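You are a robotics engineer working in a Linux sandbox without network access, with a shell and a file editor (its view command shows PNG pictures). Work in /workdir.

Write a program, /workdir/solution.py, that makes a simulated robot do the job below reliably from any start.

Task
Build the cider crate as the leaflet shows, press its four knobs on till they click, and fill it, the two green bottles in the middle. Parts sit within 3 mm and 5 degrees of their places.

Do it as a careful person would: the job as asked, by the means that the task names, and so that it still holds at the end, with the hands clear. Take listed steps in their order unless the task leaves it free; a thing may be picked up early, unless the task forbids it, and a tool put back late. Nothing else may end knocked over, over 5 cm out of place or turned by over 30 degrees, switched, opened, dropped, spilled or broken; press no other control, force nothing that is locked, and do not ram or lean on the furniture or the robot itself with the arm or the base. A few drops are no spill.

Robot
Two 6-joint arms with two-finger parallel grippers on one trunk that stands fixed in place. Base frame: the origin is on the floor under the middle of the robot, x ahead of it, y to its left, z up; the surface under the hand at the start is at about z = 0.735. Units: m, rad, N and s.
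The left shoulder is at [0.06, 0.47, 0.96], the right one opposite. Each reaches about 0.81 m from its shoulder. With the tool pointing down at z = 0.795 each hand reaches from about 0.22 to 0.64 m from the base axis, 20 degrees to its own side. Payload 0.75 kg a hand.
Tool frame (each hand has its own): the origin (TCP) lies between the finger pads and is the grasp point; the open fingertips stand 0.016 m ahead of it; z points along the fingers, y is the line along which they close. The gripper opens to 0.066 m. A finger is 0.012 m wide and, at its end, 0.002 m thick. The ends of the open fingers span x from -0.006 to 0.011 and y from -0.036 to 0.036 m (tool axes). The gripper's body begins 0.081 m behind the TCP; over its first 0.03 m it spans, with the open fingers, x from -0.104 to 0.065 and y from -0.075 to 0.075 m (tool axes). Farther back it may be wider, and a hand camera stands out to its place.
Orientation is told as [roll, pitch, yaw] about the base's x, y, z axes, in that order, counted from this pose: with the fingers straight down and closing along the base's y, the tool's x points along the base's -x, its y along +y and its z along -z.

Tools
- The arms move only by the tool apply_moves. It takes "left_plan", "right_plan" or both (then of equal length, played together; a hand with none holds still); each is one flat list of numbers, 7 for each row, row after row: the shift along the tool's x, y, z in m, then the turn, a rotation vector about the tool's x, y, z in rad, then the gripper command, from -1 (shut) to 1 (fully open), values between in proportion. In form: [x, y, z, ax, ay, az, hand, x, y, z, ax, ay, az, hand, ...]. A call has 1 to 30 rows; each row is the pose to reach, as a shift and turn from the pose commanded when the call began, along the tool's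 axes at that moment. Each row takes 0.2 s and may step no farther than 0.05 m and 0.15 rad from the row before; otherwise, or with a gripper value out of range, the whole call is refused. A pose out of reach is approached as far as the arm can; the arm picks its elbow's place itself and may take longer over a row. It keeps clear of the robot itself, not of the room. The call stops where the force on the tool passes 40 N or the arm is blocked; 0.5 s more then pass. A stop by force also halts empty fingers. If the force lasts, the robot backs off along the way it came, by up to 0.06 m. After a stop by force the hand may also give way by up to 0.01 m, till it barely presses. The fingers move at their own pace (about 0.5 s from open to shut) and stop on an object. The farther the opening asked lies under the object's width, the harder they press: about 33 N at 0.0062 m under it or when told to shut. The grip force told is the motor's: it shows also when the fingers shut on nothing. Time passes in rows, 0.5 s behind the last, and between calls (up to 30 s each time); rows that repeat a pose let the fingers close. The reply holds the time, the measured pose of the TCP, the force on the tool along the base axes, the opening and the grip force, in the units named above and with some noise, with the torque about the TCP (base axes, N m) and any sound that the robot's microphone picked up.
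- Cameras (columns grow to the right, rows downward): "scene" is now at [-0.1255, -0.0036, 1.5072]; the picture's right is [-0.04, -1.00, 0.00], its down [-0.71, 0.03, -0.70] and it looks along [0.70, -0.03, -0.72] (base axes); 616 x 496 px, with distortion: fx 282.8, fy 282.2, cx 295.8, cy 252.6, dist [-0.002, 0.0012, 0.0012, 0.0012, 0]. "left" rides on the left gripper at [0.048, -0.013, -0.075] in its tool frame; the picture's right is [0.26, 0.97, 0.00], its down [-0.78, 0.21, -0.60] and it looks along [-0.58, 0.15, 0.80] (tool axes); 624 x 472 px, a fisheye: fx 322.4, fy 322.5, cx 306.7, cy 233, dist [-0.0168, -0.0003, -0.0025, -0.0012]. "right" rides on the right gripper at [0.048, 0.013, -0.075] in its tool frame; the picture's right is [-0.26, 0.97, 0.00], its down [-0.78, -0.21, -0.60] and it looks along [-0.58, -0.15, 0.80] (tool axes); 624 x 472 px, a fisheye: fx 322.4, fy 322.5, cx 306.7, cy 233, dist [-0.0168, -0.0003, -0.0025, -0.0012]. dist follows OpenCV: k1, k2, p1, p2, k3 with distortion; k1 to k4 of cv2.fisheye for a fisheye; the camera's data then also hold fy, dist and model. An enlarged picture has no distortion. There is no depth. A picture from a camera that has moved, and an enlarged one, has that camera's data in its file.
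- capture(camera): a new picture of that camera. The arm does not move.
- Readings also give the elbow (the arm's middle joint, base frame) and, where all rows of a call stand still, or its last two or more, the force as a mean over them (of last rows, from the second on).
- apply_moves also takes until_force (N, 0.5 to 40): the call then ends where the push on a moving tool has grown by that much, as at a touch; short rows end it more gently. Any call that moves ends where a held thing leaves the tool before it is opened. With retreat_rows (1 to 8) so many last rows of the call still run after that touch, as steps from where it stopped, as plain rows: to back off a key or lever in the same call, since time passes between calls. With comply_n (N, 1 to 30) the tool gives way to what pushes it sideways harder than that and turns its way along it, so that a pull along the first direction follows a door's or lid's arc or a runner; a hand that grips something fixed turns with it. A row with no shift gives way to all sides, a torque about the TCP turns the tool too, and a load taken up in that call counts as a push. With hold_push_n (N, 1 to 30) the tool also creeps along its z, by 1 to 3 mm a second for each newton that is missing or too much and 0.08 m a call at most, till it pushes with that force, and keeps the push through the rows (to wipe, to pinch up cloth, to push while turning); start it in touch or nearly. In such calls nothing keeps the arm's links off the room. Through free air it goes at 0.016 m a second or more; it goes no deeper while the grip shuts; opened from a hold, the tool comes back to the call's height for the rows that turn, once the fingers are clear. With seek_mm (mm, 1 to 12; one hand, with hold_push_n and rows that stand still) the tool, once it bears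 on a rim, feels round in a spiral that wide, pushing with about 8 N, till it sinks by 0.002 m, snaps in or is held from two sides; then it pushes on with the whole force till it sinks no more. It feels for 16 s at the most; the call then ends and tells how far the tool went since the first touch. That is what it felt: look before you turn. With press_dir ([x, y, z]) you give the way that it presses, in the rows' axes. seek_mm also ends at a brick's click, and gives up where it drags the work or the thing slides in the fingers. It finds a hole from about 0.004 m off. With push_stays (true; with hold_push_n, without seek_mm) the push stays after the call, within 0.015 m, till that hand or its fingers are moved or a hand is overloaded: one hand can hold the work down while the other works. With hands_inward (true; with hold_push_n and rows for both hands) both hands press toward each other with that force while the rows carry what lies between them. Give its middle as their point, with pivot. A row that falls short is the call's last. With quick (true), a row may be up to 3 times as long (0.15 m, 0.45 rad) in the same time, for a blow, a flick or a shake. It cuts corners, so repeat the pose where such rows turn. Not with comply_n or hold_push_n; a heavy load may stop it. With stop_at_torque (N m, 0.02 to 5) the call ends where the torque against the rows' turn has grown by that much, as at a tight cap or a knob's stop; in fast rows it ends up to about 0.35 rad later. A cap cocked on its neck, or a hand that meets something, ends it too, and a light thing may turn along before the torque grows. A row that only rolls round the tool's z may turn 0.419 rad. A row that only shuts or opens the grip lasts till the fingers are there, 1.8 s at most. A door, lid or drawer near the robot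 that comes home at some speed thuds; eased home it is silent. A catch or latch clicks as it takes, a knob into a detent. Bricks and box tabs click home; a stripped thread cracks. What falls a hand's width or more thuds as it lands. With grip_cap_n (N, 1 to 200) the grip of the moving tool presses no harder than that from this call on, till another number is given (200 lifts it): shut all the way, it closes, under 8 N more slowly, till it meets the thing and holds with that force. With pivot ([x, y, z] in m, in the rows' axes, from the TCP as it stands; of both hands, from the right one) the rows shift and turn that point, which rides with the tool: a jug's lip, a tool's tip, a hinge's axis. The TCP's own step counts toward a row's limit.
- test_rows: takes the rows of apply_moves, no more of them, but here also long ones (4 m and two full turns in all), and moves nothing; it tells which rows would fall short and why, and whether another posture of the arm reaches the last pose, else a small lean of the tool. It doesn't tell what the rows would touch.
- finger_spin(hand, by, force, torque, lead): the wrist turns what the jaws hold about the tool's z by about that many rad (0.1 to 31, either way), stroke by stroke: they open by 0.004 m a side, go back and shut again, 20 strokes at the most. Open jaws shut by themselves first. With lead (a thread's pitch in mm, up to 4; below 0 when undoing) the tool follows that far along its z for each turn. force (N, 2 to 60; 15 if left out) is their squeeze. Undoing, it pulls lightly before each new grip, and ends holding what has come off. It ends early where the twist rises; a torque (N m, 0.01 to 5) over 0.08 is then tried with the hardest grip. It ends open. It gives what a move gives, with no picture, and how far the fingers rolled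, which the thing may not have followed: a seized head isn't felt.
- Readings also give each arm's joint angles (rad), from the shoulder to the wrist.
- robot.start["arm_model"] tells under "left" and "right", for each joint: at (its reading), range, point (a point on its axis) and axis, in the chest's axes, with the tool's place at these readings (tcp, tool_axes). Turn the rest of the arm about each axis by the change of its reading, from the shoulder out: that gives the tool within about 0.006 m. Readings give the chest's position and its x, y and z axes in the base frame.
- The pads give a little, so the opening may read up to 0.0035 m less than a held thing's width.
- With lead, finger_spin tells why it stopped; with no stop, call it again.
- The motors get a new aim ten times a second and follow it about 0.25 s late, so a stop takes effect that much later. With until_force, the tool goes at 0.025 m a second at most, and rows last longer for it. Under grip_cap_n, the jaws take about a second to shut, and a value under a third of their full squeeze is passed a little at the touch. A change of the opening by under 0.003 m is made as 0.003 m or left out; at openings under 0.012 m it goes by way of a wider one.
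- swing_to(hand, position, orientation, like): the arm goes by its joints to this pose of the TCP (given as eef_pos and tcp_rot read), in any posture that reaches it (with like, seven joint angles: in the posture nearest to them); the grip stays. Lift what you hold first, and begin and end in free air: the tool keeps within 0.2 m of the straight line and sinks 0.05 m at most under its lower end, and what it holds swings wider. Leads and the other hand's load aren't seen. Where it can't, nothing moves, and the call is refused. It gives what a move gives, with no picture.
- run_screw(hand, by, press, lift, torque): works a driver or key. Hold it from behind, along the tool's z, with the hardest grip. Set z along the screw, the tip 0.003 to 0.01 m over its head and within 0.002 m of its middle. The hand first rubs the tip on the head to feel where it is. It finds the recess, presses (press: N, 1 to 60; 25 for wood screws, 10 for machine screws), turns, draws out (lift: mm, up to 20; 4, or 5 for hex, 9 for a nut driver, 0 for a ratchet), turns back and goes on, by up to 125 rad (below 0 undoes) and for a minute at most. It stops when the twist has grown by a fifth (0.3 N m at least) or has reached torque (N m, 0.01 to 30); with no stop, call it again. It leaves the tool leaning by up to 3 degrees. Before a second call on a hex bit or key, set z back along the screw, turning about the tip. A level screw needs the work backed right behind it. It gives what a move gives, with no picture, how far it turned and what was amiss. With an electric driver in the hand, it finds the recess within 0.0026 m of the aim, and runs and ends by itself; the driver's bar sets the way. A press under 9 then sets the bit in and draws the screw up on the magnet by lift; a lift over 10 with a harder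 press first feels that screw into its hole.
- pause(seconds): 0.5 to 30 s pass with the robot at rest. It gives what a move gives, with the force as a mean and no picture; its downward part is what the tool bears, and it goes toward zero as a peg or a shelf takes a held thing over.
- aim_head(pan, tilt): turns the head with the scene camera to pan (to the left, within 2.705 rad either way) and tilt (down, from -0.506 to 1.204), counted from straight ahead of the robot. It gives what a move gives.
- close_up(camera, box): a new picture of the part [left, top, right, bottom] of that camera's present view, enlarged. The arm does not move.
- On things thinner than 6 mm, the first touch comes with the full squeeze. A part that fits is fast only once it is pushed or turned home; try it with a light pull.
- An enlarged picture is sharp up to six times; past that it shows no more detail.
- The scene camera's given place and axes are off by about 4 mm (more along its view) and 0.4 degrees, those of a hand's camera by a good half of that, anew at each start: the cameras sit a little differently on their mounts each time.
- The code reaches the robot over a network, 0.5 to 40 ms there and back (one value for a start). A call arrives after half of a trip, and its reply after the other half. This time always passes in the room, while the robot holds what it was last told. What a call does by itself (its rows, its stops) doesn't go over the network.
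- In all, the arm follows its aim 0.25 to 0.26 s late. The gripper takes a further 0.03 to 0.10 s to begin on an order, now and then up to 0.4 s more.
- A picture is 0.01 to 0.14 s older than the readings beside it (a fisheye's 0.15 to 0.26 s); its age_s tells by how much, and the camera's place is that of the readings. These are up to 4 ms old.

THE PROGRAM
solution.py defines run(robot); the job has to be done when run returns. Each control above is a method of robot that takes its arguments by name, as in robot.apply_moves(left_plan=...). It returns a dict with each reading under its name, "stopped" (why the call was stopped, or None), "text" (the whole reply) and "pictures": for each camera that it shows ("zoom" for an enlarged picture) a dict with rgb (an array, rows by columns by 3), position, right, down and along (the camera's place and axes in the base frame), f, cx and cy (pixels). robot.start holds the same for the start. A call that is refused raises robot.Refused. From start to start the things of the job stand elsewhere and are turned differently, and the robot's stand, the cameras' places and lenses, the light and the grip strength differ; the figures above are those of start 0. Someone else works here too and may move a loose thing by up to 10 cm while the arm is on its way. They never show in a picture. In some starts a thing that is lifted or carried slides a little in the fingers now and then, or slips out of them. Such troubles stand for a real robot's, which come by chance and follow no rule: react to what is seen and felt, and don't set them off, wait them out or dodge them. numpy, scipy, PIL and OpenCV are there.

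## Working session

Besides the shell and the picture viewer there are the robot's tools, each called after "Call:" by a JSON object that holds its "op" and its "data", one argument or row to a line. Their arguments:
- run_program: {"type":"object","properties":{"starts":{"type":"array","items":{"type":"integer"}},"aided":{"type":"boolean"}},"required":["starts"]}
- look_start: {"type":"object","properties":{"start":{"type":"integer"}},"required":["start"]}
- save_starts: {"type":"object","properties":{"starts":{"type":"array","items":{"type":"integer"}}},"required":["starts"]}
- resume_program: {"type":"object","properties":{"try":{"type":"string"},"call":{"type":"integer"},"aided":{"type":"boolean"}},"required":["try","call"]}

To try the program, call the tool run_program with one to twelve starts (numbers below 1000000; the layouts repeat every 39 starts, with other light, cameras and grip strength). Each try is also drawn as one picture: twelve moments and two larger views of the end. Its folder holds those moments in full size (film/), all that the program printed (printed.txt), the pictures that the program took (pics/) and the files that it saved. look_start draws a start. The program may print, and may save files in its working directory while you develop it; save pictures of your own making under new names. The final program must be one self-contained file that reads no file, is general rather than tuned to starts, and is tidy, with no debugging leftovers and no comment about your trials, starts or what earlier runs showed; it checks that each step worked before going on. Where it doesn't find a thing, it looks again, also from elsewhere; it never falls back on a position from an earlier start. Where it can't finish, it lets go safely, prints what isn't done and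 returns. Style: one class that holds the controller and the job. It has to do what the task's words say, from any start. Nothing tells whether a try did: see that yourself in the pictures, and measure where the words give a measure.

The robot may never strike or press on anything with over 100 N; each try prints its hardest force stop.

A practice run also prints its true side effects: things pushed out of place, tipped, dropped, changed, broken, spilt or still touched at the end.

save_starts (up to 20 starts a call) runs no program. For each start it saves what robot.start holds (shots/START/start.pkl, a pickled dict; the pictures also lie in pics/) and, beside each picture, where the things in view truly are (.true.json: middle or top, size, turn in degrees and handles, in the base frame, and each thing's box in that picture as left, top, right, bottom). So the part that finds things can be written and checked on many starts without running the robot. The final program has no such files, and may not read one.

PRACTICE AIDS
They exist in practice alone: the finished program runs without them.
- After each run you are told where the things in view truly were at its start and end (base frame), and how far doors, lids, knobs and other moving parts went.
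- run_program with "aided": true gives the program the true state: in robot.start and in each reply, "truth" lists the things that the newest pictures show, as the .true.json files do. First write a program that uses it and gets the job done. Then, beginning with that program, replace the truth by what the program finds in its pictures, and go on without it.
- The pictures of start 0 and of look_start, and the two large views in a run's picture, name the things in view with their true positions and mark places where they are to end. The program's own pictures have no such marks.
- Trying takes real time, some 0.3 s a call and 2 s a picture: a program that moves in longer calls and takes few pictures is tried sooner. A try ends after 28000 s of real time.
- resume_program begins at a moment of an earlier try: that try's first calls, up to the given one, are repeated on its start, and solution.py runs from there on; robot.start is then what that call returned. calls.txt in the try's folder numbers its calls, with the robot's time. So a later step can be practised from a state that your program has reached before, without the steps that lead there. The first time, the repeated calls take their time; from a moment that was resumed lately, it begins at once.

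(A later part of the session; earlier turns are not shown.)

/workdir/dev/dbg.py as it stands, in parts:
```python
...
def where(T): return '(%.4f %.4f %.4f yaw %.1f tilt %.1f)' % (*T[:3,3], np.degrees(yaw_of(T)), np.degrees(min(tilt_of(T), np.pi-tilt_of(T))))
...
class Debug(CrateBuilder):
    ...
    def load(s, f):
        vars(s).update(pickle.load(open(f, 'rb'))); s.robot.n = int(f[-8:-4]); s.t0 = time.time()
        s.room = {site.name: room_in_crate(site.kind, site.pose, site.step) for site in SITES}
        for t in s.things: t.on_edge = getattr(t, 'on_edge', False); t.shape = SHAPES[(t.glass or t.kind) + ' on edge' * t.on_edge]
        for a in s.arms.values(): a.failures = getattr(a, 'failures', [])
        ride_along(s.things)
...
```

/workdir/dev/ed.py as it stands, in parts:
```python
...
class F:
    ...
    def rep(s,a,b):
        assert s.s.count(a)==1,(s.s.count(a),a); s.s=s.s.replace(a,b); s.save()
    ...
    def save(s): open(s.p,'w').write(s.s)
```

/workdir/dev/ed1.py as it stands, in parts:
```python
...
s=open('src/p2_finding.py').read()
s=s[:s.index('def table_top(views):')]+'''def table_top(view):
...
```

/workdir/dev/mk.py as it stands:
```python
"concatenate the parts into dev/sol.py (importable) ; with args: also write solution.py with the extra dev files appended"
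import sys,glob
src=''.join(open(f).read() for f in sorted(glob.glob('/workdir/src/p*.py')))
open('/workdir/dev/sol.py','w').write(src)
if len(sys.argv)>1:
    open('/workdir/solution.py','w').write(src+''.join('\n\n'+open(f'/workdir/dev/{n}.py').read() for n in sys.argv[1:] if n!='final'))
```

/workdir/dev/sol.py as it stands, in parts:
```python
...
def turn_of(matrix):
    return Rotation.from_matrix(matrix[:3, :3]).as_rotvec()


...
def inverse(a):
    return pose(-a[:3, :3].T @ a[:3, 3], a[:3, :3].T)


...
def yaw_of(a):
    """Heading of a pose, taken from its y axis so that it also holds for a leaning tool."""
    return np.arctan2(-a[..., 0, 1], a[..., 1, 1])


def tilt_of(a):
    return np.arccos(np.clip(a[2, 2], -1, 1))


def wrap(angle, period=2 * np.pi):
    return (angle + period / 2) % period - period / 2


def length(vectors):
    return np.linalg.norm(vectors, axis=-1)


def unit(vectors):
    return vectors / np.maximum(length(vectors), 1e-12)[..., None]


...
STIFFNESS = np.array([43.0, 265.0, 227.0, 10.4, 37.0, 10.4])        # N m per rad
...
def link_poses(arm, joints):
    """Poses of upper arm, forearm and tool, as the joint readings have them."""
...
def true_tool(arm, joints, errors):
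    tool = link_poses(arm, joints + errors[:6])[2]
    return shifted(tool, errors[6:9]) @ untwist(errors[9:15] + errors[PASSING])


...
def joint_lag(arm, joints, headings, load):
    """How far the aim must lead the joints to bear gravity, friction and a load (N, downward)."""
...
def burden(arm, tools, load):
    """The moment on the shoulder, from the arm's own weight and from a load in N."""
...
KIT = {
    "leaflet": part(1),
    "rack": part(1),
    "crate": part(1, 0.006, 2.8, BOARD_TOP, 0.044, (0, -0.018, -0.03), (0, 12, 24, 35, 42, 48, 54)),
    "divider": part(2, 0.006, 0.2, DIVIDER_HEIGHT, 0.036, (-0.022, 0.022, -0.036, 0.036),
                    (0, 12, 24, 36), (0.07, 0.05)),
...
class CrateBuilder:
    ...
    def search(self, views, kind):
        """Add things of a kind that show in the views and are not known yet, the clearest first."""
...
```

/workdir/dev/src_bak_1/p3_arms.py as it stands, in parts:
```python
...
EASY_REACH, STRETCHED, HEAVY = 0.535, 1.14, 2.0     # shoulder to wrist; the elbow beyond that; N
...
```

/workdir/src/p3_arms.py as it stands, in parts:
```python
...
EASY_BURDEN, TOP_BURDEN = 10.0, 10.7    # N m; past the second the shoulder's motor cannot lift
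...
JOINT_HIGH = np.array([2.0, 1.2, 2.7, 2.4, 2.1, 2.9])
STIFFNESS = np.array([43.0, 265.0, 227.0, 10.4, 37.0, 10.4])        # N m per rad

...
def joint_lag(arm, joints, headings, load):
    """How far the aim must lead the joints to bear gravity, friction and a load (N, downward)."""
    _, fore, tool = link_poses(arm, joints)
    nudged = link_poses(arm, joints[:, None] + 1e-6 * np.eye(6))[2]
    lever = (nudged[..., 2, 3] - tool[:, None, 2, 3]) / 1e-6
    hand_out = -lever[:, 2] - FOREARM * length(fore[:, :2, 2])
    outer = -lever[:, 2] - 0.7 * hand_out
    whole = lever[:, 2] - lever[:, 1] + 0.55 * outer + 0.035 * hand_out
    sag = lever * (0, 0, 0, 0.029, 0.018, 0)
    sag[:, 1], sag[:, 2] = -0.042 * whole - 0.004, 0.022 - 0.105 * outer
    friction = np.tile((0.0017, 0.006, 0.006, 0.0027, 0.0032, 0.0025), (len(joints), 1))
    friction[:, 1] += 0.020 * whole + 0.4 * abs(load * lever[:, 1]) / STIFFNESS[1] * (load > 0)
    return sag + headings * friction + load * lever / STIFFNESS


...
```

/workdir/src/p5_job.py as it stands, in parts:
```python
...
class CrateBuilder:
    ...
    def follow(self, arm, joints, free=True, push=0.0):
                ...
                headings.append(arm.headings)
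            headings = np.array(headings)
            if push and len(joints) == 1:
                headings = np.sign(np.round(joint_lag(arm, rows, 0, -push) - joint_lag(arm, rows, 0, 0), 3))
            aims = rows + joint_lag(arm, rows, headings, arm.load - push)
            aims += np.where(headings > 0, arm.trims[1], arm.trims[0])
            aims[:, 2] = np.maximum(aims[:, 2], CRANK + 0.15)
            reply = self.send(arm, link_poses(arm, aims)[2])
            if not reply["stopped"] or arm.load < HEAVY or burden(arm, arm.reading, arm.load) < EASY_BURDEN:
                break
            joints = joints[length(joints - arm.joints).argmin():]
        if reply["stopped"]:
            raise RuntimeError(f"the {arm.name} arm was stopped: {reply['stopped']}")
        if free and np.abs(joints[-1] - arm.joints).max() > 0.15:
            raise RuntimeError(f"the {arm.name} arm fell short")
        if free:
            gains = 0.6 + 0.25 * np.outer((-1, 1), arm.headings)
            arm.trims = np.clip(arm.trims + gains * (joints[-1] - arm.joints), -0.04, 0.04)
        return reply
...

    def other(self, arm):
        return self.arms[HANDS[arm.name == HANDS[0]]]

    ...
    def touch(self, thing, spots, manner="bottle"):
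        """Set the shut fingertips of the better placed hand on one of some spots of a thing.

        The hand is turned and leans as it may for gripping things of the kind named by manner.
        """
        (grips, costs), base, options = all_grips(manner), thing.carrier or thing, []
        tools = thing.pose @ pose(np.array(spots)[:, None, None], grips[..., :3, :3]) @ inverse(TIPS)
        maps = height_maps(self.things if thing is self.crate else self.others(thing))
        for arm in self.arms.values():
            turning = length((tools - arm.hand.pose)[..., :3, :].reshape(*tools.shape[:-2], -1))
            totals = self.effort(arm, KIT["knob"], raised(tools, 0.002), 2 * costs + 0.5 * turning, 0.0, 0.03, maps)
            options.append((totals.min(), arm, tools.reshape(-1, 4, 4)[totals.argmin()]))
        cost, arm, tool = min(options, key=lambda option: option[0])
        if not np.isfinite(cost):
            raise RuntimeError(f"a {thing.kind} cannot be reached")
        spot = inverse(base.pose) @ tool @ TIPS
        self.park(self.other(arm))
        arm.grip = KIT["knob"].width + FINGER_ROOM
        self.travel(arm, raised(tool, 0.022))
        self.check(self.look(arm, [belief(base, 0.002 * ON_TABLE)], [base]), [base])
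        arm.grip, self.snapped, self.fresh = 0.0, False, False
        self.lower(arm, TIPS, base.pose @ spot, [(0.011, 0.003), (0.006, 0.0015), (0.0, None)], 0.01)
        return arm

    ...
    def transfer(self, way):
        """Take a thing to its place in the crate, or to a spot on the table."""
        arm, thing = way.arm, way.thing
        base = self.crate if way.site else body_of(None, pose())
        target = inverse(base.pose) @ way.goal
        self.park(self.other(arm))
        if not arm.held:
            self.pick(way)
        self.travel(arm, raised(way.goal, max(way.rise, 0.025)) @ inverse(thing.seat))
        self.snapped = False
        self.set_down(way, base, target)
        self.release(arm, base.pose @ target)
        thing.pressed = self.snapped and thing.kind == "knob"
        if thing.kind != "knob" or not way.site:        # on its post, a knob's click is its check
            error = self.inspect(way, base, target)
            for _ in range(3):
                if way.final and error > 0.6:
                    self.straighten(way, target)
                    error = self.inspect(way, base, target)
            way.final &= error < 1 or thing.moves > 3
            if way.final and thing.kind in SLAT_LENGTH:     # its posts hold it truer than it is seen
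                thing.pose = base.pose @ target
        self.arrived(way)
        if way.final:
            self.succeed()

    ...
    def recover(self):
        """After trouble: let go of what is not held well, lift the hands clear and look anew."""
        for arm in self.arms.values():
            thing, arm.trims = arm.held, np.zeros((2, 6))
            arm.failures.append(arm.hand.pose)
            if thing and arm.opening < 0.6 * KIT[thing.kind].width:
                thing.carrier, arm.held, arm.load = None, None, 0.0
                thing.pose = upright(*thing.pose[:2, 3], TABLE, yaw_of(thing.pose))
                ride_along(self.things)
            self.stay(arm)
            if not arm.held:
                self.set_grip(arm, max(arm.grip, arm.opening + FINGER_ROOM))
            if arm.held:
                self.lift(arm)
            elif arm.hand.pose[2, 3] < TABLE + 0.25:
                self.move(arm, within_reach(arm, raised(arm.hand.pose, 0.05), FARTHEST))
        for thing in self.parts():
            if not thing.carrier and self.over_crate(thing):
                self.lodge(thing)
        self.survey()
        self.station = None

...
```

```bash
cd /workdir; cat > dev/t17.py <<'E'
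"bottles: first placement error against lean and azimuth of the grip"
import sys,pickle,glob,re,numpy as np
sys.path[:0]=['/workdir/dev']; from sol import *
np.set_printoptions(precision=1,suppress=True,linewidth=200)
def moves(d):
    f=open(d+'/moves.pkl','rb'); out={}
    while True:
        try: m=pickle.load(f); out[m['n']]=m
        except EOFError: return out
E=[]
for d in sorted(sum([glob.glob(a) for a in sys.argv[1:]],[])):
    L=open(d+'/log.txt').read().split('\n'); way=None; M=moves(d); st=False
    for l in L:
        if ' WAY ' in l: way=l; st=False
        if 'STRAIGHTEN' in l: st=True
        if ' lower ' in l: low=int(re.search(r'\[(\d+)',l)[1])
        m=re.search(r'\[(\d+).*INSPECT bottle ([\d.]+) \[([^\]]*)\]',l)
        if m and '(6,' in way and 'RELAY' not in way:
            n=int(m[1])
            before,pics=pickle.load(open(d+'/look_%04d.pkl'%n,'rb')); things,arms,head,crate,name,beliefs=pickle.loads(before)
            t=beliefs[0].body; arm=arms[name]; goal=t.pose
            me=goal[:2,:2]@np.array(m[3].split(),float)[:2]
            u=unit(goal[:2,3]-arm.shoulder[:2]); R=np.array([u,[-u[1],u[0]]])
            T=true_tool(arm,M[low]['q'],arm.errors); lean=np.pi-tilt_of(t.seat); az=wrap(yaw_of(T)-np.arctan2(u[1],u[0]))
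            P=[1e3*R@(true_tool(arm,M[k]['q'],arm.errors)@t.seat-goal)[:2,3] for k in (low-1,low,low+1)]
            z=1e3*(T@t.seat-goal)[2,3]
            if length(me)<6: E.append((st,np.degrees(lean),np.degrees(az),np.sin(lean)*np.sin(az),burden(arm,T,3.9),*(R@me),*P[0],*P[1],*P[2],z))
E=np.array(E); np.save('/tmp/t17.npy',E)
for st in (0,1):
  for lo,hi in ((0,.05),(.05,.15),(.15,.3),(.3,1)):
    k=(E[:,0]==st)&(abs(E[:,3])>=lo)&(abs(E[:,3])<hi); X=E[k]; s=np.sign(X[:,3])
    if k.sum(): print('st',st,'side',lo,hi,'n',k.sum(),'lean',X[:,1].mean().round(),'radial %.1f+-%.1f'%(X[:,5].mean(),X[:,5].std()),'tang*s %.1f+-%.1f'%((X[:,6]*s).mean(),(X[:,6]*s).std()),'rms %.2f'%np.sqrt((X[:,5:7]**2).sum(1).mean()),'>2.5:',(length(X[:,5:7])>2.5).sum(), 'readings tang*s prev,last,relax',(X[:,[8,10,12]]*s[:,None]).mean(0),'z %.1f+-%.1f'%(X[:,13].mean(),X[:,13].std()))
E
python dev/mk.py; OMP_NUM_THREADS=1 python dev/t17.py 'runs/036_*' ; OMP_NUM_THREADS=1 python dev/t17.py 'runs/037_*'; python dev/t10.py 'runs/037_*'
```

```text
st 0 side 0 0.05 n 26 lean 10.0 radial -0.2+-1.3 tang*s 0.0+-0.8 rms 1.53 >2.5: 2 readings tang*s prev,last,relax [0.1 0.  0. ] z 1.1+-1.0
st 0 side 0.05 0.15 n 11 lean 25.0 radial -0.3+-1.3 tang*s 0.1+-1.0 rms 1.69 >2.5: 1 readings tang*s prev,last,relax [0.6 0.4 0.3] z 0.6+-0.7
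st 0 side 0.15 0.3 n 13 lean 29.0 radial 0.3+-1.0 tang*s -0.2+-1.1 rms 1.49 >2.5: 1 readings tang*s prev,last,relax [0.4 0.6 0.4] z 0.3+-0.4
st 0 side 0.3 1 n 15 lean 46.0 radial -0.0+-1.0 tang*s 0.2+-1.3 rms 1.70 >2.5: 3 readings tang*s prev,last,relax [ 0.3  0.8 -0.3] z 0.8+-0.9
st 1 side 0 0.05 n 5 lean 8.0 radial 1.5+-1.5 tang*s -0.5+-1.0 rms 2.45 >2.5: 1 readings tang*s prev,last,relax [ 0.  -0.2 -0.2] z 1.1+-2.1
st 1 side 0.05 0.15 n 2 lean 10.0 radial 0.1+-0.0 tang*s -0.3+-0.3 rms 0.46 >2.5: 0 readings tang*s prev,last,relax [-0.4 -0.1 -0.3] z 0.6+-0.0
st 1 side 0.15 0.3 n 5 lean 30.0 radial 0.4+-1.5 tang*s 0.6+-1.3 rms 2.12 >2.5: 1 readings tang*s prev,last,relax [0.  1.1 0.9] z 0.9+-0.9
st 1 side 0.3 1 n 3 lean 52.0 radial 0.8+-0.1 tang*s 0.4+-0.8 rms 1.21 >2.5: 0 readings tang*s prev,last,relax [0.3 1.3 0.8] z 0.4+-0.2
st 0 side 0 0.05 n 22 lean 9.0 radial 0.1+-1.0 tang*s 0.1+-0.9 rms 1.38 >2.5: 2 readings tang*s prev,last,relax [0.  0.1 0.1] z 0.8+-0.6
st 0 side 0.05 0.15 n 18 lean 31.0 radial 0.8+-1.3 tang*s -0.5+-1.1 rms 1.91 >2.5: 3 readings tang*s prev,last,relax [-0.1 -0.1 -0.3] z 0.9+-1.2
st 0 side 0.15 0.3 n 12 lean 34.0 radial -0.3+-0.8 tang*s 0.1+-1.3 rms 1.52 >2.5: 1 readings tang*s prev,last,relax [ 0.3 -0.  -0.4] z 0.7+-1.3
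st 0 side 0.3 1 n 22 lean 42.0 radial 0.4+-1.3 tang*s -0.4+-1.1 rms 1.79 >2.5: 2 readings tang*s prev,last,relax [ 0.2  0.2 -0.8] z 0.7+-0.9
st 1 side 0 0.05 n 7 lean 4.0 radial 1.5+-1.1 tang*s 0.3+-0.6 rms 2.00 >2.5: 3 readings tang*s prev,last,relax [-0.   0.2  0.2] z 0.7+-0.2
st 1 side 0.05 0.15 n 8 lean 25.0 radial 0.1+-1.1 tang*s -0.0+-1.7 rms 2.00 >2.5: 1 readings tang*s prev,last,relax [-0.2  0.5  0.2] z 1.1+-0.5
st 1 side 0.15 0.3 n 2 lean 45.0 radial -0.8+-0.5 tang*s 0.3+-0.9 rms 1.40 >2.5: 0 readings tang*s prev,last,relax [0.4 1.1 1.1] z 0.6+-0.3
st 1 side 0.3 1 n 16 lean 42.0 radial -0.6+-1.4 tang*s -1.6+-1.2 rms 2.49 >2.5: 6 readings tang*s prev,last,relax [-0.   0.1 -1.3] z 1.2+-0.6
start111 679:0.8/1.6(0.7) 751:0.5/1.2(1.1) 884:1.4/1.2(0.2) 942:1.1/1.3(0.2) 983:0.7/0.8(0.8)
start117 777:0.7/1.2(0.6) 828:0.8/1.3(1.5) 868:0.6/1.2(0.7) 904:0.7/1.2(0.6) 934:1.4/1.0(1.0)
start118 661:1.6/2.3(2.0) 698:1.1/1.2(1.1) 737:0.5/2.4(1.9) 767:1.6/2.7(1.1) 806:1.8/1.9(0.1) 824:2.2/2.8(0.7) 842:1.6/2.4(0.8)
start120 643:1.2/1.3(0.7) 729:0.8/1.6(0.9) 763:0.9/1.8(0.9) 877:0.6/1.3(0.7) 929:1.9/1.6(0.4) 949:2.0/2.5(0.5) 968:0.9/1.4(0.5)
start122 687:1.4/0.6(1.9) 719:1.6/0.6(1.3) 751:1.2/1.1(1.6) 818:2.0/0.6(1.4) 837:2.8/2.5(1.0) 854:2.2/2.0(1.5) 874:3.4/2.6(0.9) 913:1.8/1.6(0.5) 929:1.4/2.6(1.3) 961:1.0/1.1(0.2)
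start123 714:1.0/1.0(0.1) 749:0.8/1.4(1.1) 784:0.6/1.0(0.4) 823:0.7/1.0(1.7) 894:1.5/2.2(1.0)
start124 695:2.9/2.8(0.1) 708:3.3/3.6(0.4) 721:2.6/3.2(0.7) 736:0.6/1.0(0.4) 808:2.7/3.2(0.5) 824:2.6/3.2(0.6) 837:1.6/1.0(0.6) 878:0.9/1.4(0.9) 949:1.9/2.0(0.3) 967:1.3/2.8(1.5) 1002:1.0/1.0(0.9)
start126 698:1.2/1.0(0.9) 731:1.7/2.8(1.2) 765:2.4/2.8(0.6) 779:0.5/1.0(0.7) 912:1.6/2.0(0.9) 994:1.1/2.2(1.2)
start128 740:0.8/1.2(0.7) 780:1.6/2.7(1.3) 816:2.5/3.4(0.9) 835:1.1/1.3(0.7) 890:0.9/1.2(0.5) 930:1.5/0.9(0.6)
start129 749:1.4/1.0(0.6) 784:1.3/1.4(1.8) 848:1.7/2.8(1.2) 883:4.0/5.0(1.5) 901:1.4/2.2(0.9) 939:4.6/4.5(1.2) 960:3.6/3.6(0.4) 978:3.1/3.2(0.6) 994:2.4/3.2(1.2)
start130 788:0.7/0.6(0.3) 825:3.4/4.1(1.0) 843:2.1/3.3(1.5) 857:4.3/3.6(1.9) 871:0.7/1.1(1.8) 910:2.2/1.4(1.5) 928:3.7/3.0(0.7) 949:2.0/1.6(1.3) 970:3.4/2.6(1.3) 1003:0.6/1.3(1.6) 1038:1.3/0.6(1.5) 1072:0.2/1.1(0.9)
start131 697:1.1/2.4(1.3) 769:2.0/2.4(0.7) 782:0.6/1.4(0.8) 825:1.2/1.3(0.9) 904:2.7/3.1(1.4) 923:1.0/1.2(0.5) 957:2.5/2.8(1.0) 975:1.2/0.9(0.6)
91 [1.90638026 2.16100454 1.0451117  0.65073247] 0
```

```bash
cd /workdir; cat > dev/t18.py <<'E'
"lag of the joints against load, from moves.pkl"
import sys,pickle,glob,re,numpy as np
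sys.path[:0]=['/workdir/dev']; from sol import *
np.set_printoptions(precision=4,suppress=True,linewidth=200)
def moves(d):
    f=open(d+'/moves.pkl','rb'); out=[]
    while True:
        try: out.append(pickle.load(f))
        except EOFError: return out
arm=Record(shoulder=np.array([0.06,0.47,0.96]))
R=[]
for di,d in enumerate(sorted(sum([glob.glob(a) for a in sys.argv[1:]],[]))):
    M=moves(d); head={'left':np.zeros(6),'right':np.zeros(6)}
    for m in M:
        dq=m['q']-m['q0']; a=m['aims']
        if len(a)>4: 
            da=a[-1]-a[-4]; h=np.where(abs(da)>.01,np.sign(da),0)
        else: h=np.where(abs(dq)>.002,np.sign(dq),0)
        if m['stopped'] or len(a)<6: continue
        q=m['q']; tool=link_poses(arm,q)[2]
        lever=(link_poses(arm,q+1e-6*np.eye(6))[2][:,2,3]-tool[2,3])/1e-6
        R.append((di,m['arm']=='left',m['load'],*h,*lever,*(a[-1]-q),*q))
R=np.array(R); np.save('/tmp/t18.npy',R); print(len(R))
for j in (3,4,5):
    k=(R[:,3+j]!=0)&((R[:,2]<.5)|(R[:,2]>3.5)&(R[:,2]<3.95)); X=R[k]; h=X[:,3+j]; lev=X[:,9+j]; y=X[:,15+j]; L=X[:,2]
    A=np.column_stack([h,lev,L*lev,h*L,h*L*abs(lev),np.ones(len(h))]); w=np.linalg.lstsq(A,y,rcond=None)[0]; r=y-A@w
    print(j,len(h),(L>3).sum(),'h,lev,L*lev,hL,hL|lev|,1',w,'K %.1f'%(1/w[2]),'resid',r[L<1].std().round(4),r[L>3].std().round(4))
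E
OMP_NUM_THREADS=1 python dev/t18.py 'runs/036_*' 'runs/037_*'; OMP_NUM_THREADS=1 python dev/t16.py 'runs/037_*' | cut -c1-190
```

```text
3331
3 659 121 h,lev,L*lev,hL,hL|lev|,1 [ 0.0022  0.042   0.0197 -0.0011  0.0097  0.0002] K 50.8 resid 0.0049 0.0059
4 2490 289 h,lev,L*lev,hL,hL|lev|,1 [0.0026 0.0165 0.0092 0.     0.0008 0.0003] K 108.1 resid 0.0045 0.0046
5 878 148 h,lev,L*lev,hL,hL|lev|,1 [ 0.0024  0.      0.     -0.0005  0.      0.0002] K inf resid 0.0058 0.0069
118 824 r lean 38 az 33 M 8.0 -2,0,0 0,4,9 2,2,8 1,1,6 3,2,6 -1,0,3 1,-2,2 2,2,4 -1,-1,2 0,1,1 0,0,1 => -2.2,-0.2
118 842 r lean 38 az 33 M 8.0 -2,0,0 0,4,10 1,3,8 1,1,6 2,2,5 0,-1,4 1,-1,4 0,-1,3 -1,-1,3 3,1,1 2,1,0 => 1.6,-0.3
120 698 r lean 38 az -5 M 10.1 1,2,0 -3,3,7 3,1,10 3,0,8 2,-1,8 -1,-1,6 -1,-1,5 1,-1,5 -1,0,3 1,0,1 1,0,1 => -0.7,1.2
120 949 r lean 38 az -44 M 8.4 1,0,0 2,-3,13 4,-2,12 0,-3,7 1,0,5 0,-3,4 -2,1,3 1,-1,4 0,1,4 -1,0,3 1,0,2 -1,2,1 => 1.7,1.1
120 968 r lean 38 az -44 M 8.4 2,1,0 3,-4,13 4,-3,11 3,-4,9 0,1,7 1,-3,4 -2,0,1 -2,-1,3 1,1,3 -1,2,2 -1,-1,2 -2,1,1 => -0.6,0.7
122 837 r lean 38 az -35 M 6.5 0,2,0 1,-3,10 3,-2,8 1,-3,7 0,1,7 1,-1,5 -1,-1,5 -1,0,4 -1,-1,4 -1,-1,4 1,0,2 -1,1,1 => -1.9,2.1
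122 854 r lean 38 az -35 M 6.4 -2,2,0 0,-3,10 3,-3,10 0,-2,9 1,-2,10 1,-3,7 0,1,5 1,0,5 0,-2,0 -2,0,0 => -2.1,0.7
122 874 r lean 38 az -35 M 6.4 -2,1,0 0,-5,9 1,-3,10 4,-2,8 2,-1,7 0,0,6 -1,-2,4 -1,-2,4 0,2,3 -2,0,3 -1,-2,4 1,2,1 0,3,1 => -0.5,3.4
122 929 r lean 45 az 31 M 5.0 -2,3,1 3,6,13 4,3,12 1,0,10 3,3,5 1,0,3 2,0,1 2,0,0 => 0.5,-1.3
124 708 l lean 10 az 14 M 9.3 0,3,0 0,0,8 2,0,5 0,0,5 2,0,1 3,0,1 => 3.3,0.3
124 721 l lean 10 az 14 M 9.4 3,0,0 -4,1,8 0,1,7 1,1,4 0,0,1 1,0,1 => 2.5,0.7
124 736 l lean 10 az 14 M 9.4 3,0,0 -2,-1,11 0,1,6 0,2,5 0,2,4 0,0,3 1,0,1 0,0,1 => 0.4,0.4
124 824 l lean 0 az 20 M 8.9 2,0,0 -1,-2,8 0,-1,7 -1,0,3 -2,-1,3 1,-1,4 2,0,0 2,0,0 => 2.4,-0.9
124 837 l lean 0 az 19 M 8.9 3,-1,0 -4,-1,8 1,-1,7 1,-1,2 1,0,1 1,0,1 => 1.2,1.1
124 967 r lean 38 az -14 M 9.8 -2,0,1 -1,-1,7 2,1,8 2,1,8 -1,0,4 4,0,5 -1,-1,2 1,-1,3 0,-1,2 0,-1,1 -1,-1,1 => -0.3,-1.3
126 779 r lean 0 az 34 M 8.1 2,0,0 0,0,10 2,-1,9 1,0,8 0,0,4 1,1,1 1,1,1 => 0.5,-0.0
126 875 r lean 10 az 55 M 6.5 1,-2,0 -1,3,10 2,4,8 0,1,7 1,-1,4 -2,-1,4 0,0,4 0,1,1 0,1,1 => -0.0,1.2
128 671 l lean 10 az -32 M 9.5 2,2,0 0,-1,12 1,-1,7 0,-1,4 0,-1,0 0,-1,0 => -0.6,-1.0
128 835 r lean 45 az 6 M 10.3 1,-3,0 0,1,8 3,0,10 2,0,8 0,1,7 0,-2,4 0,1,4 -1,-1,4 -1,-1,4 -1,-1,5 0,0,2 -1,0,1 => -0.9,0.7
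129 713 r lean 52 az -16 M 10.3 0,2,0 2,-3,10 3,-1,10 2,-1,8 0,-2,7 -1,-2,7 -1,0,7 1,0,5 -1,2,4 -2,1,4 -2,-1,4 -1,0,5 0,-1,0 0,-1,0 => -1.4,0.6
129 901 r lean 10 az -24 M 9.5 4,1,1 -4,-1,6 -1,-2,6 0,0,7 4,1,4 -2,0,3 -2,-2,3 3,0,2 1,1,3 0,0,1 0,0,1 => 1.4,-0.3
129 960 r lean 45 az -45 M 7.9 4,1,1 1,-4,11 3,-4,9 1,-3,8 -1,-3,8 -1,1,6 3,-1,7 0,1,2 -1,-3,3 -2,0,3 0,0,4 1,2,2 -2,6,2 => 0.6,3.6
129 978 r lean 45 az -46 M 7.8 0,3,0 0,-6,10 5,-3,11 1,-3,5 0,-3,5 -3,-1,6 2,-1,8 0,1,4 0,0,1 -2,3,2 => 0.0,3.1
129 994 r lean 45 az -45 M 7.8 1,4,0 2,-4,10 3,-5,10 3,-3,8 0,-2,6 1,-1,5 -1,0,4 -1,-2,1 -3,0,1 => -2.4,0.3
130 843 r lean 30 az -14 M 10.0 3,1,0 -2,-2,5 2,-1,6 -4,-1,5 -1,-1,6 4,1,6 1,-2,3 1,-2,3 -1,1,3 1,-3,1 1,-3,0 => -0.4,-2.1
130 857 r lean 30 az -14 M 9.9 -1,-4,1 2,-1,9 2,-2,7 0,0,6 0,1,3 1,1,1 2,2,1 => 2.4,3.6
130 871 r lean 30 az -14 M 10.0 2,4,1 -1,0,6 0,-2,6 3,0,7 0,-1,3 1,0,2 0,1,1 => -0.2,0.7
130 928 r lean 45 az -50 M 9.5 1,2,0 3,-5,13 5,-4,11 1,-5,8 0,-2,7 2,-5,7 -1,-1,4 -1,0,4 -1,0,3 2,1,2 0,2,1 => -1.5,3.4
130 949 r lean 45 az -50 M 9.5 -1,4,0 1,-4,7 1,-5,7 0,-4,7 1,-3,8 2,1,7 0,1,7 1,-4,6 0,1,4 -1,-1,2 0,-1,5 -1,0,3 1,-2,1 -1,0,1 => -1.9,0.6
130 970 r lean 45 az -50 M 9.4 -2,1,0 2,-3,9 5,-3,11 2,-4,8 -1,-3,6 2,1,6 2,1,6 1,-4,6 -1,1,2 1,-5,4 0,-1,2 2,-2,3 0,0,1 -1,1,1 => -2.4,2.4
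131 782 l lean 0 az 18 M 8.8 2,-1,0 -1,2,8 1,1,8 0,0,4 0,1,1 0,1,1 => 0.3,0.5
131 923 r lean 45 az -30 M 10.0 2,2,1 3,-2,14 3,-2,9 2,-2,8 -3,0,4 0,-2,6 -1,1,5 2,0,7 0,1,5 0,0,5 1,1,1 0,1,1 => 0.9,0.5
131 975 r lean 52 az -36 M 9.3 1,2,1 0,-6,12 4,-3,11 0,0,8 2,-3,7 -2,2,3 2,-1,5 0,-2,4 -3,1,3 0,0,1 -1,1,1 => 0.2,1.2/workdir/dev/t18.py:27: RuntimeWarning: divide by zero encountered in scalar divide
  print(j,len(h),(L>3).sum(),'h,lev,L*lev,hL,hL|lev|,1',w,'K %.1f'%(1/w[2]),'resid',r[L<1].std().round(4),r[L>3].std().round(4))
```

```bash
cd /workdir; cat > dev/t19.py <<'E'
import sys,numpy as np
sys.path[:0]=['/workdir/dev']; from sol import *
np.set_printoptions(precision=4,suppress=True,linewidth=200)
R=np.load('/tmp/t18.npy'); arm=Record(shoulder=np.array([0.06,0.47,0.96]))
H=R[:,3:9]; lev=R[:,9:15]; y=R[:,15:21]; q=R[:,21:27]; L=R[:,2]
res=y-joint_lag(arm,q,H,0.0)
for j in range(5):
    for name,k in (('empty',L<.5),('bottle',(L>3.5)&(L<3.95)),('crate',(L>2.5)&(L<3.4))):
        k=k&(H[:,j]!=0); 
        A=np.column_stack([H[k,j],lev[k,j],np.ones(k.sum())]); w=np.linalg.lstsq(A,res[k,j],rcond=None)[0]
        print(j,name,k.sum(),'h,lev,1',w,'resid %.4f'%(res[k,j]-A@w).std(),'mean res %.4f'%res[k,j].mean(),'model load %.4f'%np.mean(L[k]*lev[k,j]/STIFFNESS[j]), 'lev sd %.3f'%lev[k,j].std())
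j=3
for d in range(24):
    out=[]
    for k in (L<.5,(L>3.5)&(L<3.95)):
        k=k&(R[:,0]==d)&(abs(lev[:,j])>.03)
        out.append((k.sum(),round(float(np.sum(res[k,j]*lev[k,j])/max(np.sum(lev[k,j]**2),1e-9)),3)))
    print(d,out)
E
OMP_NUM_THREADS=1 python dev/t19.py
```

```text
0 empty 1 h,lev,1 [ 0.0006  0.     -0.0006] resid 0.0000 mean res -0.0011 model load 0.0000 lev sd 0.000
0 bottle 0 h,lev,1 [0. 0. 0.] resid nan mean res nan model load nan lev sd nan
0 crate 0 h,lev,1 [0. 0. 0.] resid nan mean res nan model load nan lev sd nan
1 empty 2160 h,lev,1 [0.0014 0.0074 0.0029] resid 0.0035 mean res -0.0004 model load -0.0001 lev sd 0.110
1 bottle 239 h,lev,1 [0.0039 0.022  0.0014] resid 0.0037 mean res -0.0088 model load -0.0075 lev sd 0.091
1 crate 35 h,lev,1 [ 0.0036  0.0146 -0.0014] resid 0.0027 mean res -0.0079 model load -0.0055 lev sd 0.067
2 empty 1666 h,lev,1 [-0.     -0.0403 -0.0143] resid 0.0064 mean res -0.0022 model load -0.0001 lev sd 0.062
2 bottle 311 h,lev,1 [ 0.0015 -0.0034 -0.0061] resid 0.0064 mean res -0.0057 model load -0.0060 lev sd 0.045
2 crate 12 h,lev,1 [-0.0015 -0.0455 -0.0177] resid 0.0028 mean res -0.0064 model load -0.0034 lev sd 0.044
3 empty 538 h,lev,1 [-0.0005  0.0139  0.0002] resid 0.0049 mean res 0.0002 model load -0.0000 lev sd 0.062
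3 bottle 121 h,lev,1 [-0.002   0.0931 -0.0001] resid 0.0060 mean res -0.0016 model load -0.0073 lev sd 0.082
3 crate 20 h,lev,1 [0.0004 0.0427 0.002 ] resid 0.0049 mean res 0.0037 model load 0.0092 lev sd 0.060
4 empty 2201 h,lev,1 [-0.0006 -0.0013  0.0003] resid 0.0045 mean res 0.0001 model load -0.0000 lev sd 0.038
4 bottle 289 h,lev,1 [-0.0003  0.0365  0.0006] resid 0.0046 mean res -0.0011 model load -0.0046 lev sd 0.044
4 crate 35 h,lev,1 [-0.0007  0.0351  0.0007] resid 0.0036 mean res 0.0011 model load 0.0006 lev sd 0.042
0 [(np.int64(20), -0.007), (np.int64(4), 0.12)]
1 [(np.int64(31), 0.01), (np.int64(13), 0.1)]
2 [(np.int64(17), -0.008), (np.int64(5), 0.083)]
3 [(np.int64(24), 0.0), (np.int64(4), 0.218)]
4 [(np.int64(33), -0.006), (np.int64(2), 0.063)]
5 [(np.int64(45), 0.02), (np.int64(12), 0.081)]
6 [(np.int64(35), 0.008), (np.int64(10), 0.103)]
7 [(np.int64(39), 0.009), (np.int64(6), 0.06)]
8 [(np.int64(40), 0.021), (np.int64(11), 0.112)]
9 [(np.int64(31), 0.012), (np.int64(17), 0.071)]
10 [(np.int64(38), 0.009), (np.int64(10), 0.069)]
11 [(np.int64(14), 0.007), (np.int64(2), 0.066)]
12 [(np.int64(44), 0.015), (np.int64(10), 0.111)]
13 [(np.int64(32), -0.003), (np.int64(11), 0.076)]
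14 [(np.int64(33), -0.015), (np.int64(8), 0.134)]
15 [(np.int64(31), 0.015), (np.int64(11), 0.118)]
16 [(np.int64(29), 0.006), (np.int64(5), 0.024)]
17 [(np.int64(25), -0.019), (np.int64(5), 0.088)]
18 [(np.int64(31), 0.014), (np.int64(7), 0.088)]
19 [(np.int64(24), 0.009), (np.int64(4), 0.053)]
20 [(np.int64(26), 0.012), (np.int64(6), 0.118)]
21 [(np.int64(41), 0.02), (np.int64(8), 0.079)]
22 [(np.int64(43), -0.003), (np.int64(10), 0.063)]
23 [(np.int64(27), 0.016), (np.int64(8), 0.083)]
numpy/_core/_methods.py:222: RuntimeWarning: Degrees of freedom <= 0 for slice
  ret = _var(a, axis=axis, dtype=dtype, out=out, ddof=ddof,
numpy/_core/_methods.py:180: RuntimeWarning: invalid value encountered in divide
  arrmean = um.true_divide(arrmean, div, out=arrmean,
numpy/_core/_methods.py:214: RuntimeWarning: invalid value encountered in scalar divide
  ret = ret.dtype.type(ret / rcount)
/workdir/dev/t19.py:11: RuntimeWarning: Mean of empty slice.
  print(j,name,k.sum(),'h,lev,1',w,'resid %.4f'%(res[k,j]-A@w).std(),'mean res %.4f'%res[k,j].mean(),'model load %.4f'%np.mean(L[k]*lev[k,j]/STIFFNESS[j]), 'lev sd %.3f'%lev[k,j].std())
numpy/_core/_methods.py:144: RuntimeWarning: invalid value encountered in scalar divide
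  ret = ret.dtype.type(ret / rcount)
numpy/_core/fromnumeric.py:3860: RuntimeWarning: Mean of empty slice.
  return _methods._mean(a, axis=axis, dtype=dtype,
```

```bash
cd /workdir; cat > dev/t20.py <<'E'
"stiffness of the joints from the wrench readings"
import sys,pickle,glob,re,numpy as np
sys.path[:0]=['/workdir/dev']; from sol import *
np.set_printoptions(precision=4,suppress=True,linewidth=200)
def moves(d):
    f=open(d+'/moves.pkl','rb'); out=[]
    while True:
        try: out.append(pickle.load(f))
        except EOFError: return out
arm=Record(shoulder=np.array([0.06,0.47,0.96]))
R=[]
for di,d in enumerate(sorted(sum([glob.glob(a) for a in sys.argv[1:]],[]))):
    for m in moves(d):
        if m['stopped']: continue
        q=m['q']; tool=link_poses(arm,q)[2]; near=link_poses(arm,q+1e-6*np.eye(6))[2]
        J=np.array([(*(n-tool)[:3,3],*turn_of(n@inverse(tool))) for n in near])/1e-6
        tau=J@np.concatenate([m['F'],m['T']])
        R.append((di,m['load'],m['F'][2],*tau,*(m['aims'][-1]-q-joint_lag(arm,q[None],0,0.0)[0]),*J[:,2],*(m['aims'][-1]-q)))
R=np.array(R); np.save('/tmp/t20.npy',R); print(len(R))
for j in range(6):
    for name,k in (('push',R[:,2]>14),('free',(R[:,1]<.5)&(abs(R[:,2])<8)),('bottle',R[:,1]>3.5)):
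        t=R[k,3+j]; y=R[k,9+j]; A=np.column_stack([t,R[k,15+j],np.ones(k.sum())]); w=np.linalg.lstsq(A,y,rcond=None)[0]
        print(j,name,k.sum(),'K %.1f'%(-1/w[0]),w[1:],'resid %.4f of %.4f'%((y-A@w).std(),y.std()),'tau sd %.3f'%t.std())
E
OMP_NUM_THREADS=1 python dev/t20.py 'runs/036_*' 'runs/037_*'
```

```text
16508
0 push 168 K 84.8 [0.     0.0001] resid 0.0040 of 0.0103 tau sd 0.804
0 free 11903 K 781.8 [0.     0.0001] resid 0.0027 of 0.0028 tau sd 0.410
0 bottle 3698 K 872.9 [0.     0.0002] resid 0.0029 of 0.0030 tau sd 0.594
1 push 168 K 291.6 [-0.0101  0.0019] resid 0.0041 of 0.0168 tau sd 4.497
1 free 11903 K 258.2 [-0.0117  0.0014] resid 0.0070 of 0.0094 tau sd 1.602
1 bottle 3698 K 251.2 [-0.0131 -0.0009] resid 0.0093 of 0.0122 tau sd 2.014
2 push 168 K 424.5 [-0.0874 -0.0184] resid 0.0055 of 0.0128 tau sd 3.440
2 free 11903 K 474.4 [-0.0464 -0.0135] resid 0.0057 of 0.0074 tau sd 1.955
2 bottle 3698 K 444.5 [-0.0119 -0.0026] resid 0.0058 of 0.0079 tau sd 2.415
3 push 168 K 59.4 [0.0138 0.0003] resid 0.0030 of 0.0157 tau sd 0.934
3 free 11903 K 249.8 [ 0.0154 -0.0001] resid 0.0043 of 0.0044 tau sd 0.173
3 bottle 3698 K 302.8 [ 0.0705 -0.    ] resid 0.0052 of 0.0069 tau sd 0.272
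4 push 168 K 221.5 [-0.1466  0.0002] resid 0.0052 of 0.0119 tau sd 1.521
4 free 11903 K 2610.2 [-0.0118 -0.001 ] resid 0.0050 of 0.0050 tau sd 1.136
4 bottle 3698 K -3154.2 [ 0.0315 -0.0016] resid 0.0053 of 0.0054 tau sd 1.498
5 push 168 K 256.1 [0.     0.0002] resid 0.0041 of 0.0041 tau sd 0.073
5 free 11903 K 1143.7 [0.     0.0002] resid 0.0052 of 0.0052 tau sd 0.053
5 bottle 3698 K -410.6 [0.     0.0005] resid 0.0058 of 0.0058 tau sd 0.061
```

```bash
cd /workdir; cat > /tmp/a.py <<'E'
import sys,numpy as np
sys.path[:0]=['/workdir/dev']; from sol import *
np.set_printoptions(precision=4,suppress=True,linewidth=200)
R=np.load('/tmp/t20.npy'); k=R[:,2]>14
for j in range(5):
    t=R[k,3+j]; y=R[k,9+j]; A=np.column_stack([t,np.ones(k.sum())]); w=np.linalg.lstsq(A,y,rcond=None)[0]; w2=np.linalg.lstsq(np.column_stack([y,np.ones(k.sum())]),t,rcond=None)[0]
    print(j,'K %.1f..%.1f'%(-w2[0],-1/w[0]),w[1],(y-A@w).std(),y.std())
R=np.load('/tmp/t18.npy'); arm=Record(shoulder=np.array([0.06,0.47,0.96]))
H=R[:,3:9]; lev=R[:,9:15]; y=R[:,15:21]; q=R[:,21:27]; L=R[:,2]
res=y-joint_lag(arm,q,H,0.0)
# per-run offsets removed
for j in (1,2,3,4):
    k=(H[:,j]!=0)&(L<4); ids=(R[:,0]*2+R[:,1]).astype(int)[k]; D=np.eye(48)[ids]
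    for feats,names in (([H[:,j],lev[:,j],L*lev[:,j],L*abs(lev[:,j])*H[:,j]],'h lev Llev hL|lev|'),([H[:,j],lev[:,j],lev[:,4],L*lev[:,j],L*abs(lev[:,j])*H[:,j],H[:,j]*abs(lev[:,j])],'h lev lev4 Llev hL|lev| h|lev|')):
        A=np.column_stack([f[k] for f in feats]+[D]); w=np.linalg.lstsq(A,res[k,j],rcond=None)[0]; n=len(feats)
        print(j,names,w[:n],'offsets %.4f+-%.4f'%(w[n:].mean(),w[n:].std()),'resid %.4f (raw %.4f)'%((res[k,j]-A@w).std(),res[k,j].std()))
E
OMP_NUM_THREADS=1 python /tmp/a.py
```

```text
0 K 72.0..84.8 5.2473253120463856e-05 0.00399299352313815 0.01028326724723766
1 K 260.0..277.0 0.004855333750639597 0.00415418356969651 0.016755311533035964
2 K 230.2..311.9 0.0009444989822085552 0.006567916775535538 0.012834474587066392
3 K 58.3..60.5 0.00026330169214254404 0.0030254248096517247 0.01573266404030057
4 K 109.1..149.4 0.0010373123951323505 0.006182385058030051 0.0119140908808408
1 h lev Llev hL|lev| [0.0013 0.0069 0.0048 0.0014] offsets 0.0029+-0.0008 resid 0.0034 (raw 0.0048)
1 h lev lev4 Llev hL|lev| h|lev| [-0.0021  0.0089 -0.0036  0.0048  0.0012  0.0072] offsets 0.0038+-0.0008 resid 0.0033 (raw 0.0048)
2 h lev Llev hL|lev| [-0.0001 -0.041   0.0033  0.0012] offsets -0.0145+-0.0014 resid 0.0062 (raw 0.0069)
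2 h lev lev4 Llev hL|lev| h|lev| [-0.0027 -0.0593  0.033   0.0039  0.0004  0.0099] offsets -0.0189+-0.0014 resid 0.0061 (raw 0.0069)
3 h lev Llev hL|lev| [-0.0007  0.0115  0.0216 -0.0025] offsets 0.0005+-0.0017 resid 0.0049 (raw 0.0063)
3 h lev lev4 Llev hL|lev| h|lev| [-0.0017  0.0151  0.0058  0.0203 -0.0049  0.0199] offsets 0.0005+-0.0016 resid 0.0048 (raw 0.0063)
4 h lev Llev hL|lev| [-0.0006 -0.0015  0.01    0.001 ] offsets 0.0003+-0.0010 resid 0.0044 (raw 0.0046)
4 h lev lev4 Llev hL|lev| h|lev| [-0.0007 -0.0003 -0.0003  0.0097  0.0005  0.0027] offsets 0.0003+-0.0010 resid 0.0044 (raw 0.0046)
```

```bash
cd /workdir; cat > /tmp/e.py <<'E'
import sys; sys.path.insert(0,'/workdir/dev')
from ed import *
f=F('src/p3_arms.py')
f.rep("STIFFNESS = np.array([43.0, 265.0, 227.0, 10.4, 37.0, 10.4])        # N m per rad","STIFFNESS = np.array([80.0, 265.0, 227.0, 55.0, 105.0, 55.0])       # N m per rad")
f.rep("sag = lever * (0, 0, 0, 0.029, 0.018, 0)","sag = lever * (0, 0, 0, 0.041, 0.017, 0)")
f=F('src/p5_job.py')
f.rep("""            if not reply["stopped"] or arm.load < HEAVY or burden(arm, arm.reading, arm.load) < EASY_BURDEN:
                break
""","""            labouring = arm.load > HEAVY and burden(arm, arm.reading, arm.load) > EASY_BURDEN
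            if not (reply["stopped"] and labouring and self.holds(arm)):
                break
""")
f.rep("""    def other(self, arm):""","""    def holds(self, arm):
        \"\"\"Whether the thing that a hand has gripped is still between its fingers.\"\"\"
        return arm.opening > 0.6 * KIT[arm.held.kind].width

    def other(self, arm):""")
f.rep("if thing and arm.opening < 0.6 * KIT[thing.kind].width:","if thing and not self.holds(arm):")
f.rep("[(0.011, 0.003), (0.006, 0.0015), (0.0, None)], 0.01)","[(0.017, 0.004), (0.011, 0.003), (0.006, 0.0015), (0.0, None)], 0.01)")
f.rep("2 * costs + 0.5 * turning, 0.0","2.5 * np.sqrt(costs) + 0.5 * turning, 0.0")
f.rep("if way.final and error > 0.6:","if way.final and error > 0.65:")
E
python /tmp/e.py; cat dev/ed.py; grep -n "left the tool" -B3 -A6 runs/037_start126/log.txt | cut -c1-200 | head -40; cat dev/tr.py | head -30
```

```text
"tiny edit helper: from ed import *; f=F('src/..'); f.rep(a,b); f.between(a,b,new); f.save()"
class F:
    def __init__(s,p): s.p='/workdir/'+p; s.s=open(s.p).read()
    def rep(s,a,b):
        assert s.s.count(a)==1,(s.s.count(a),a); s.s=s.s.replace(a,b); s.save()
    def between(s,a,b,new):
        i=s.s.index(a); j=s.s.index(b,i+1) if b else len(s.s); s.s=s.s[:i]+new+s.s[j:]; s.save()
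    def save(s): open(s.p,'w').write(s.s)
358-[339 571s]       l 1 rows z 18.2 miss [-2.1  0.8 -3.6] [-3.2 11.5  1.4] F [0.3 0.6 2.7] open 35.9
359-[340 572s]       l 1 rows z 21.6 miss [-0.9  0.5 -0.2] [ 4.9  3.8 -2.1] F [-10.5   1.5   3.1] open 35.9
360-[340 572s]     lower 5 calls, ends [-0.9  0.6 -0.4] [ 5.3  5.6 -1. ]
361:   !! call 342 apply_moves STOPPED stopped in row 6 (left hand): the held thing left the tool; the commanded pose is now the measured one
362:[343 576s] TROUBLE RuntimeError('the left arm was stopped: stopped in row 6 (left hand): the held thing left the tool; the commanded pose is now the measured one') 
363-[346 579s]       l 5 rows z 97.5 miss [-0.3  0.2 -2.1] [1.4 8.3 1.6] F [ 1.9 -0.4 -6.9] open 14.0
364-[350 588s]       l 28 rows z 306.5 miss [-0.2 -0.7  1.4] [  9.3 -12.9   1.9] F [7.4 0.8 2.4] open 14.0
365-[353 588s] SURVEY head [-0.  -3.3 -0.5 -0.5  0.1  0.5] new [] gone [] moved [('short', [4.0, -0.4])] missing []
366-[353 588s] STATION  (0.4210 -0.6861 0.7350 yaw -0.1 tilt 0.0) 23.0 4 23 1128 1123 1224
367-[353 588s] WAY left short - RELAY cost 4.4 lean 10 (0.6554 0.4385 0.7350 yaw -163.7 tilt 0.0) (0.4150 0.0250 0.7350 yaw 60.0 tilt 0.0)
368-[355 604s]       l 28 rows z 62.3 miss [-4.5  0.7 -2.9] [1.5 9.4 3.2] F [-12.1   0.8   2. ] open 49.9
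--
850-[784 1215s]       r 1 rows z 170.7 miss [-0.  -1.1  0.8] [-1.3  4.6 -4.9] F [1.6 1.  4.4] open 42.1
851-[785 1216s]       r 1 rows z 161.6 miss [ 0.9 -0.6 -1.2] [-3.4 -1.1 -0.1] F [2.1 1.3 2.9] open 42.1
852-[785 1216s]     lower 3 calls, ends [ 0.9 -0.6 -1.2] [-3.4 -1.1 -0.1]
853:   !! call 787 apply_moves STOPPED stopped in row 9 (right hand): the held thing left the tool; the commanded pose is now the measured one
854-[789 1222s]       r 4 rows z 193.8 miss [3.4 0.9 7.4] [  1.6 -24.6   3.8] F [1.9 1.  3.8] open 0.0
855-[792 1235s]       r 34 rows z 264.2 miss [-1.  -5.8  0.7] [-27.4  12.5  13.9] F [1.9 0.  4.6] open 0.0
856-[794 1235s]     look r hand [-0.4 -0.9 -0.3] [-7.8  3.3  0.1] 20/143 0.14 all 2194/2852 REFUTED ['bottle 16/136 0.15']
857-[794 1235s]           crate [0.1 0.  0. ] [ 0.   0.  -0.3] sd [0.1 0.1 0. ] 1148/1381 0.80
858-[794 1235s]           bottle [-0.1 -1.3 -0.2] [-5.9  1.5  0.1] sd [0.9 0.7 0.7] 16/136 0.15
859-[795 1237s]       r 1 rows z 257.6 miss [-0.8  1.6 -0.2] [ 6.8  8.7 12.5] F [-8.1  3.  -3.2] open 0.0
"truth of dividers and bottles in the crate's frame over an aided run"
import sys,pickle,glob,os,numpy as np
for d in sorted(glob.glob(sys.argv[1])):
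    last={}; out=[]; B={}
    for f in sorted(glob.glob(d+'/truth_*.pkl')):
        T=pickle.load(open(f,'rb')); n=int(f[-8:-4]); c=[t for t in T if t['name']=='crate floor']
        if not c: continue
        c=c[0]; a=np.radians(c['yaw']); R=np.array([[np.cos(a),-np.sin(a)],[np.sin(a),np.cos(a)]])
        for t in T:
            p=1e3*np.subtract(t['centre'],c['centre']); x,y=p[:2]@R
            if 'divider' in t['name'] and abs(abs(x)-34)<12 and abs(y)<12 and p[2]<10:
                v=(round((t['yaw']-c['yaw'])%180-90),round(p[2]+6)); k=x>0
                if k not in last or abs(v[0]-last[k][0])>1 or abs(v[1]-last[k][1])>1: out.append('%d:%s%d°%s'%(n,'AB'[int(k)],v[0],'' if abs(v[1])<2 else ' z%d'%v[1])); last[k]=v
            if 'bottle' in t['name'] and abs(x)<90 and abs(y)<50 and p[2]<55:
                k=(round(x/68),int(np.sign(y))); B[k]='(%.1f %.1f%s)'%(x-68*k[0],y-34*k[1],' t%d'%t['tilt'] if t['tilt'] else '')
    print(d[-8:],' '.join(out),'|',' '.join(B.values()))
```

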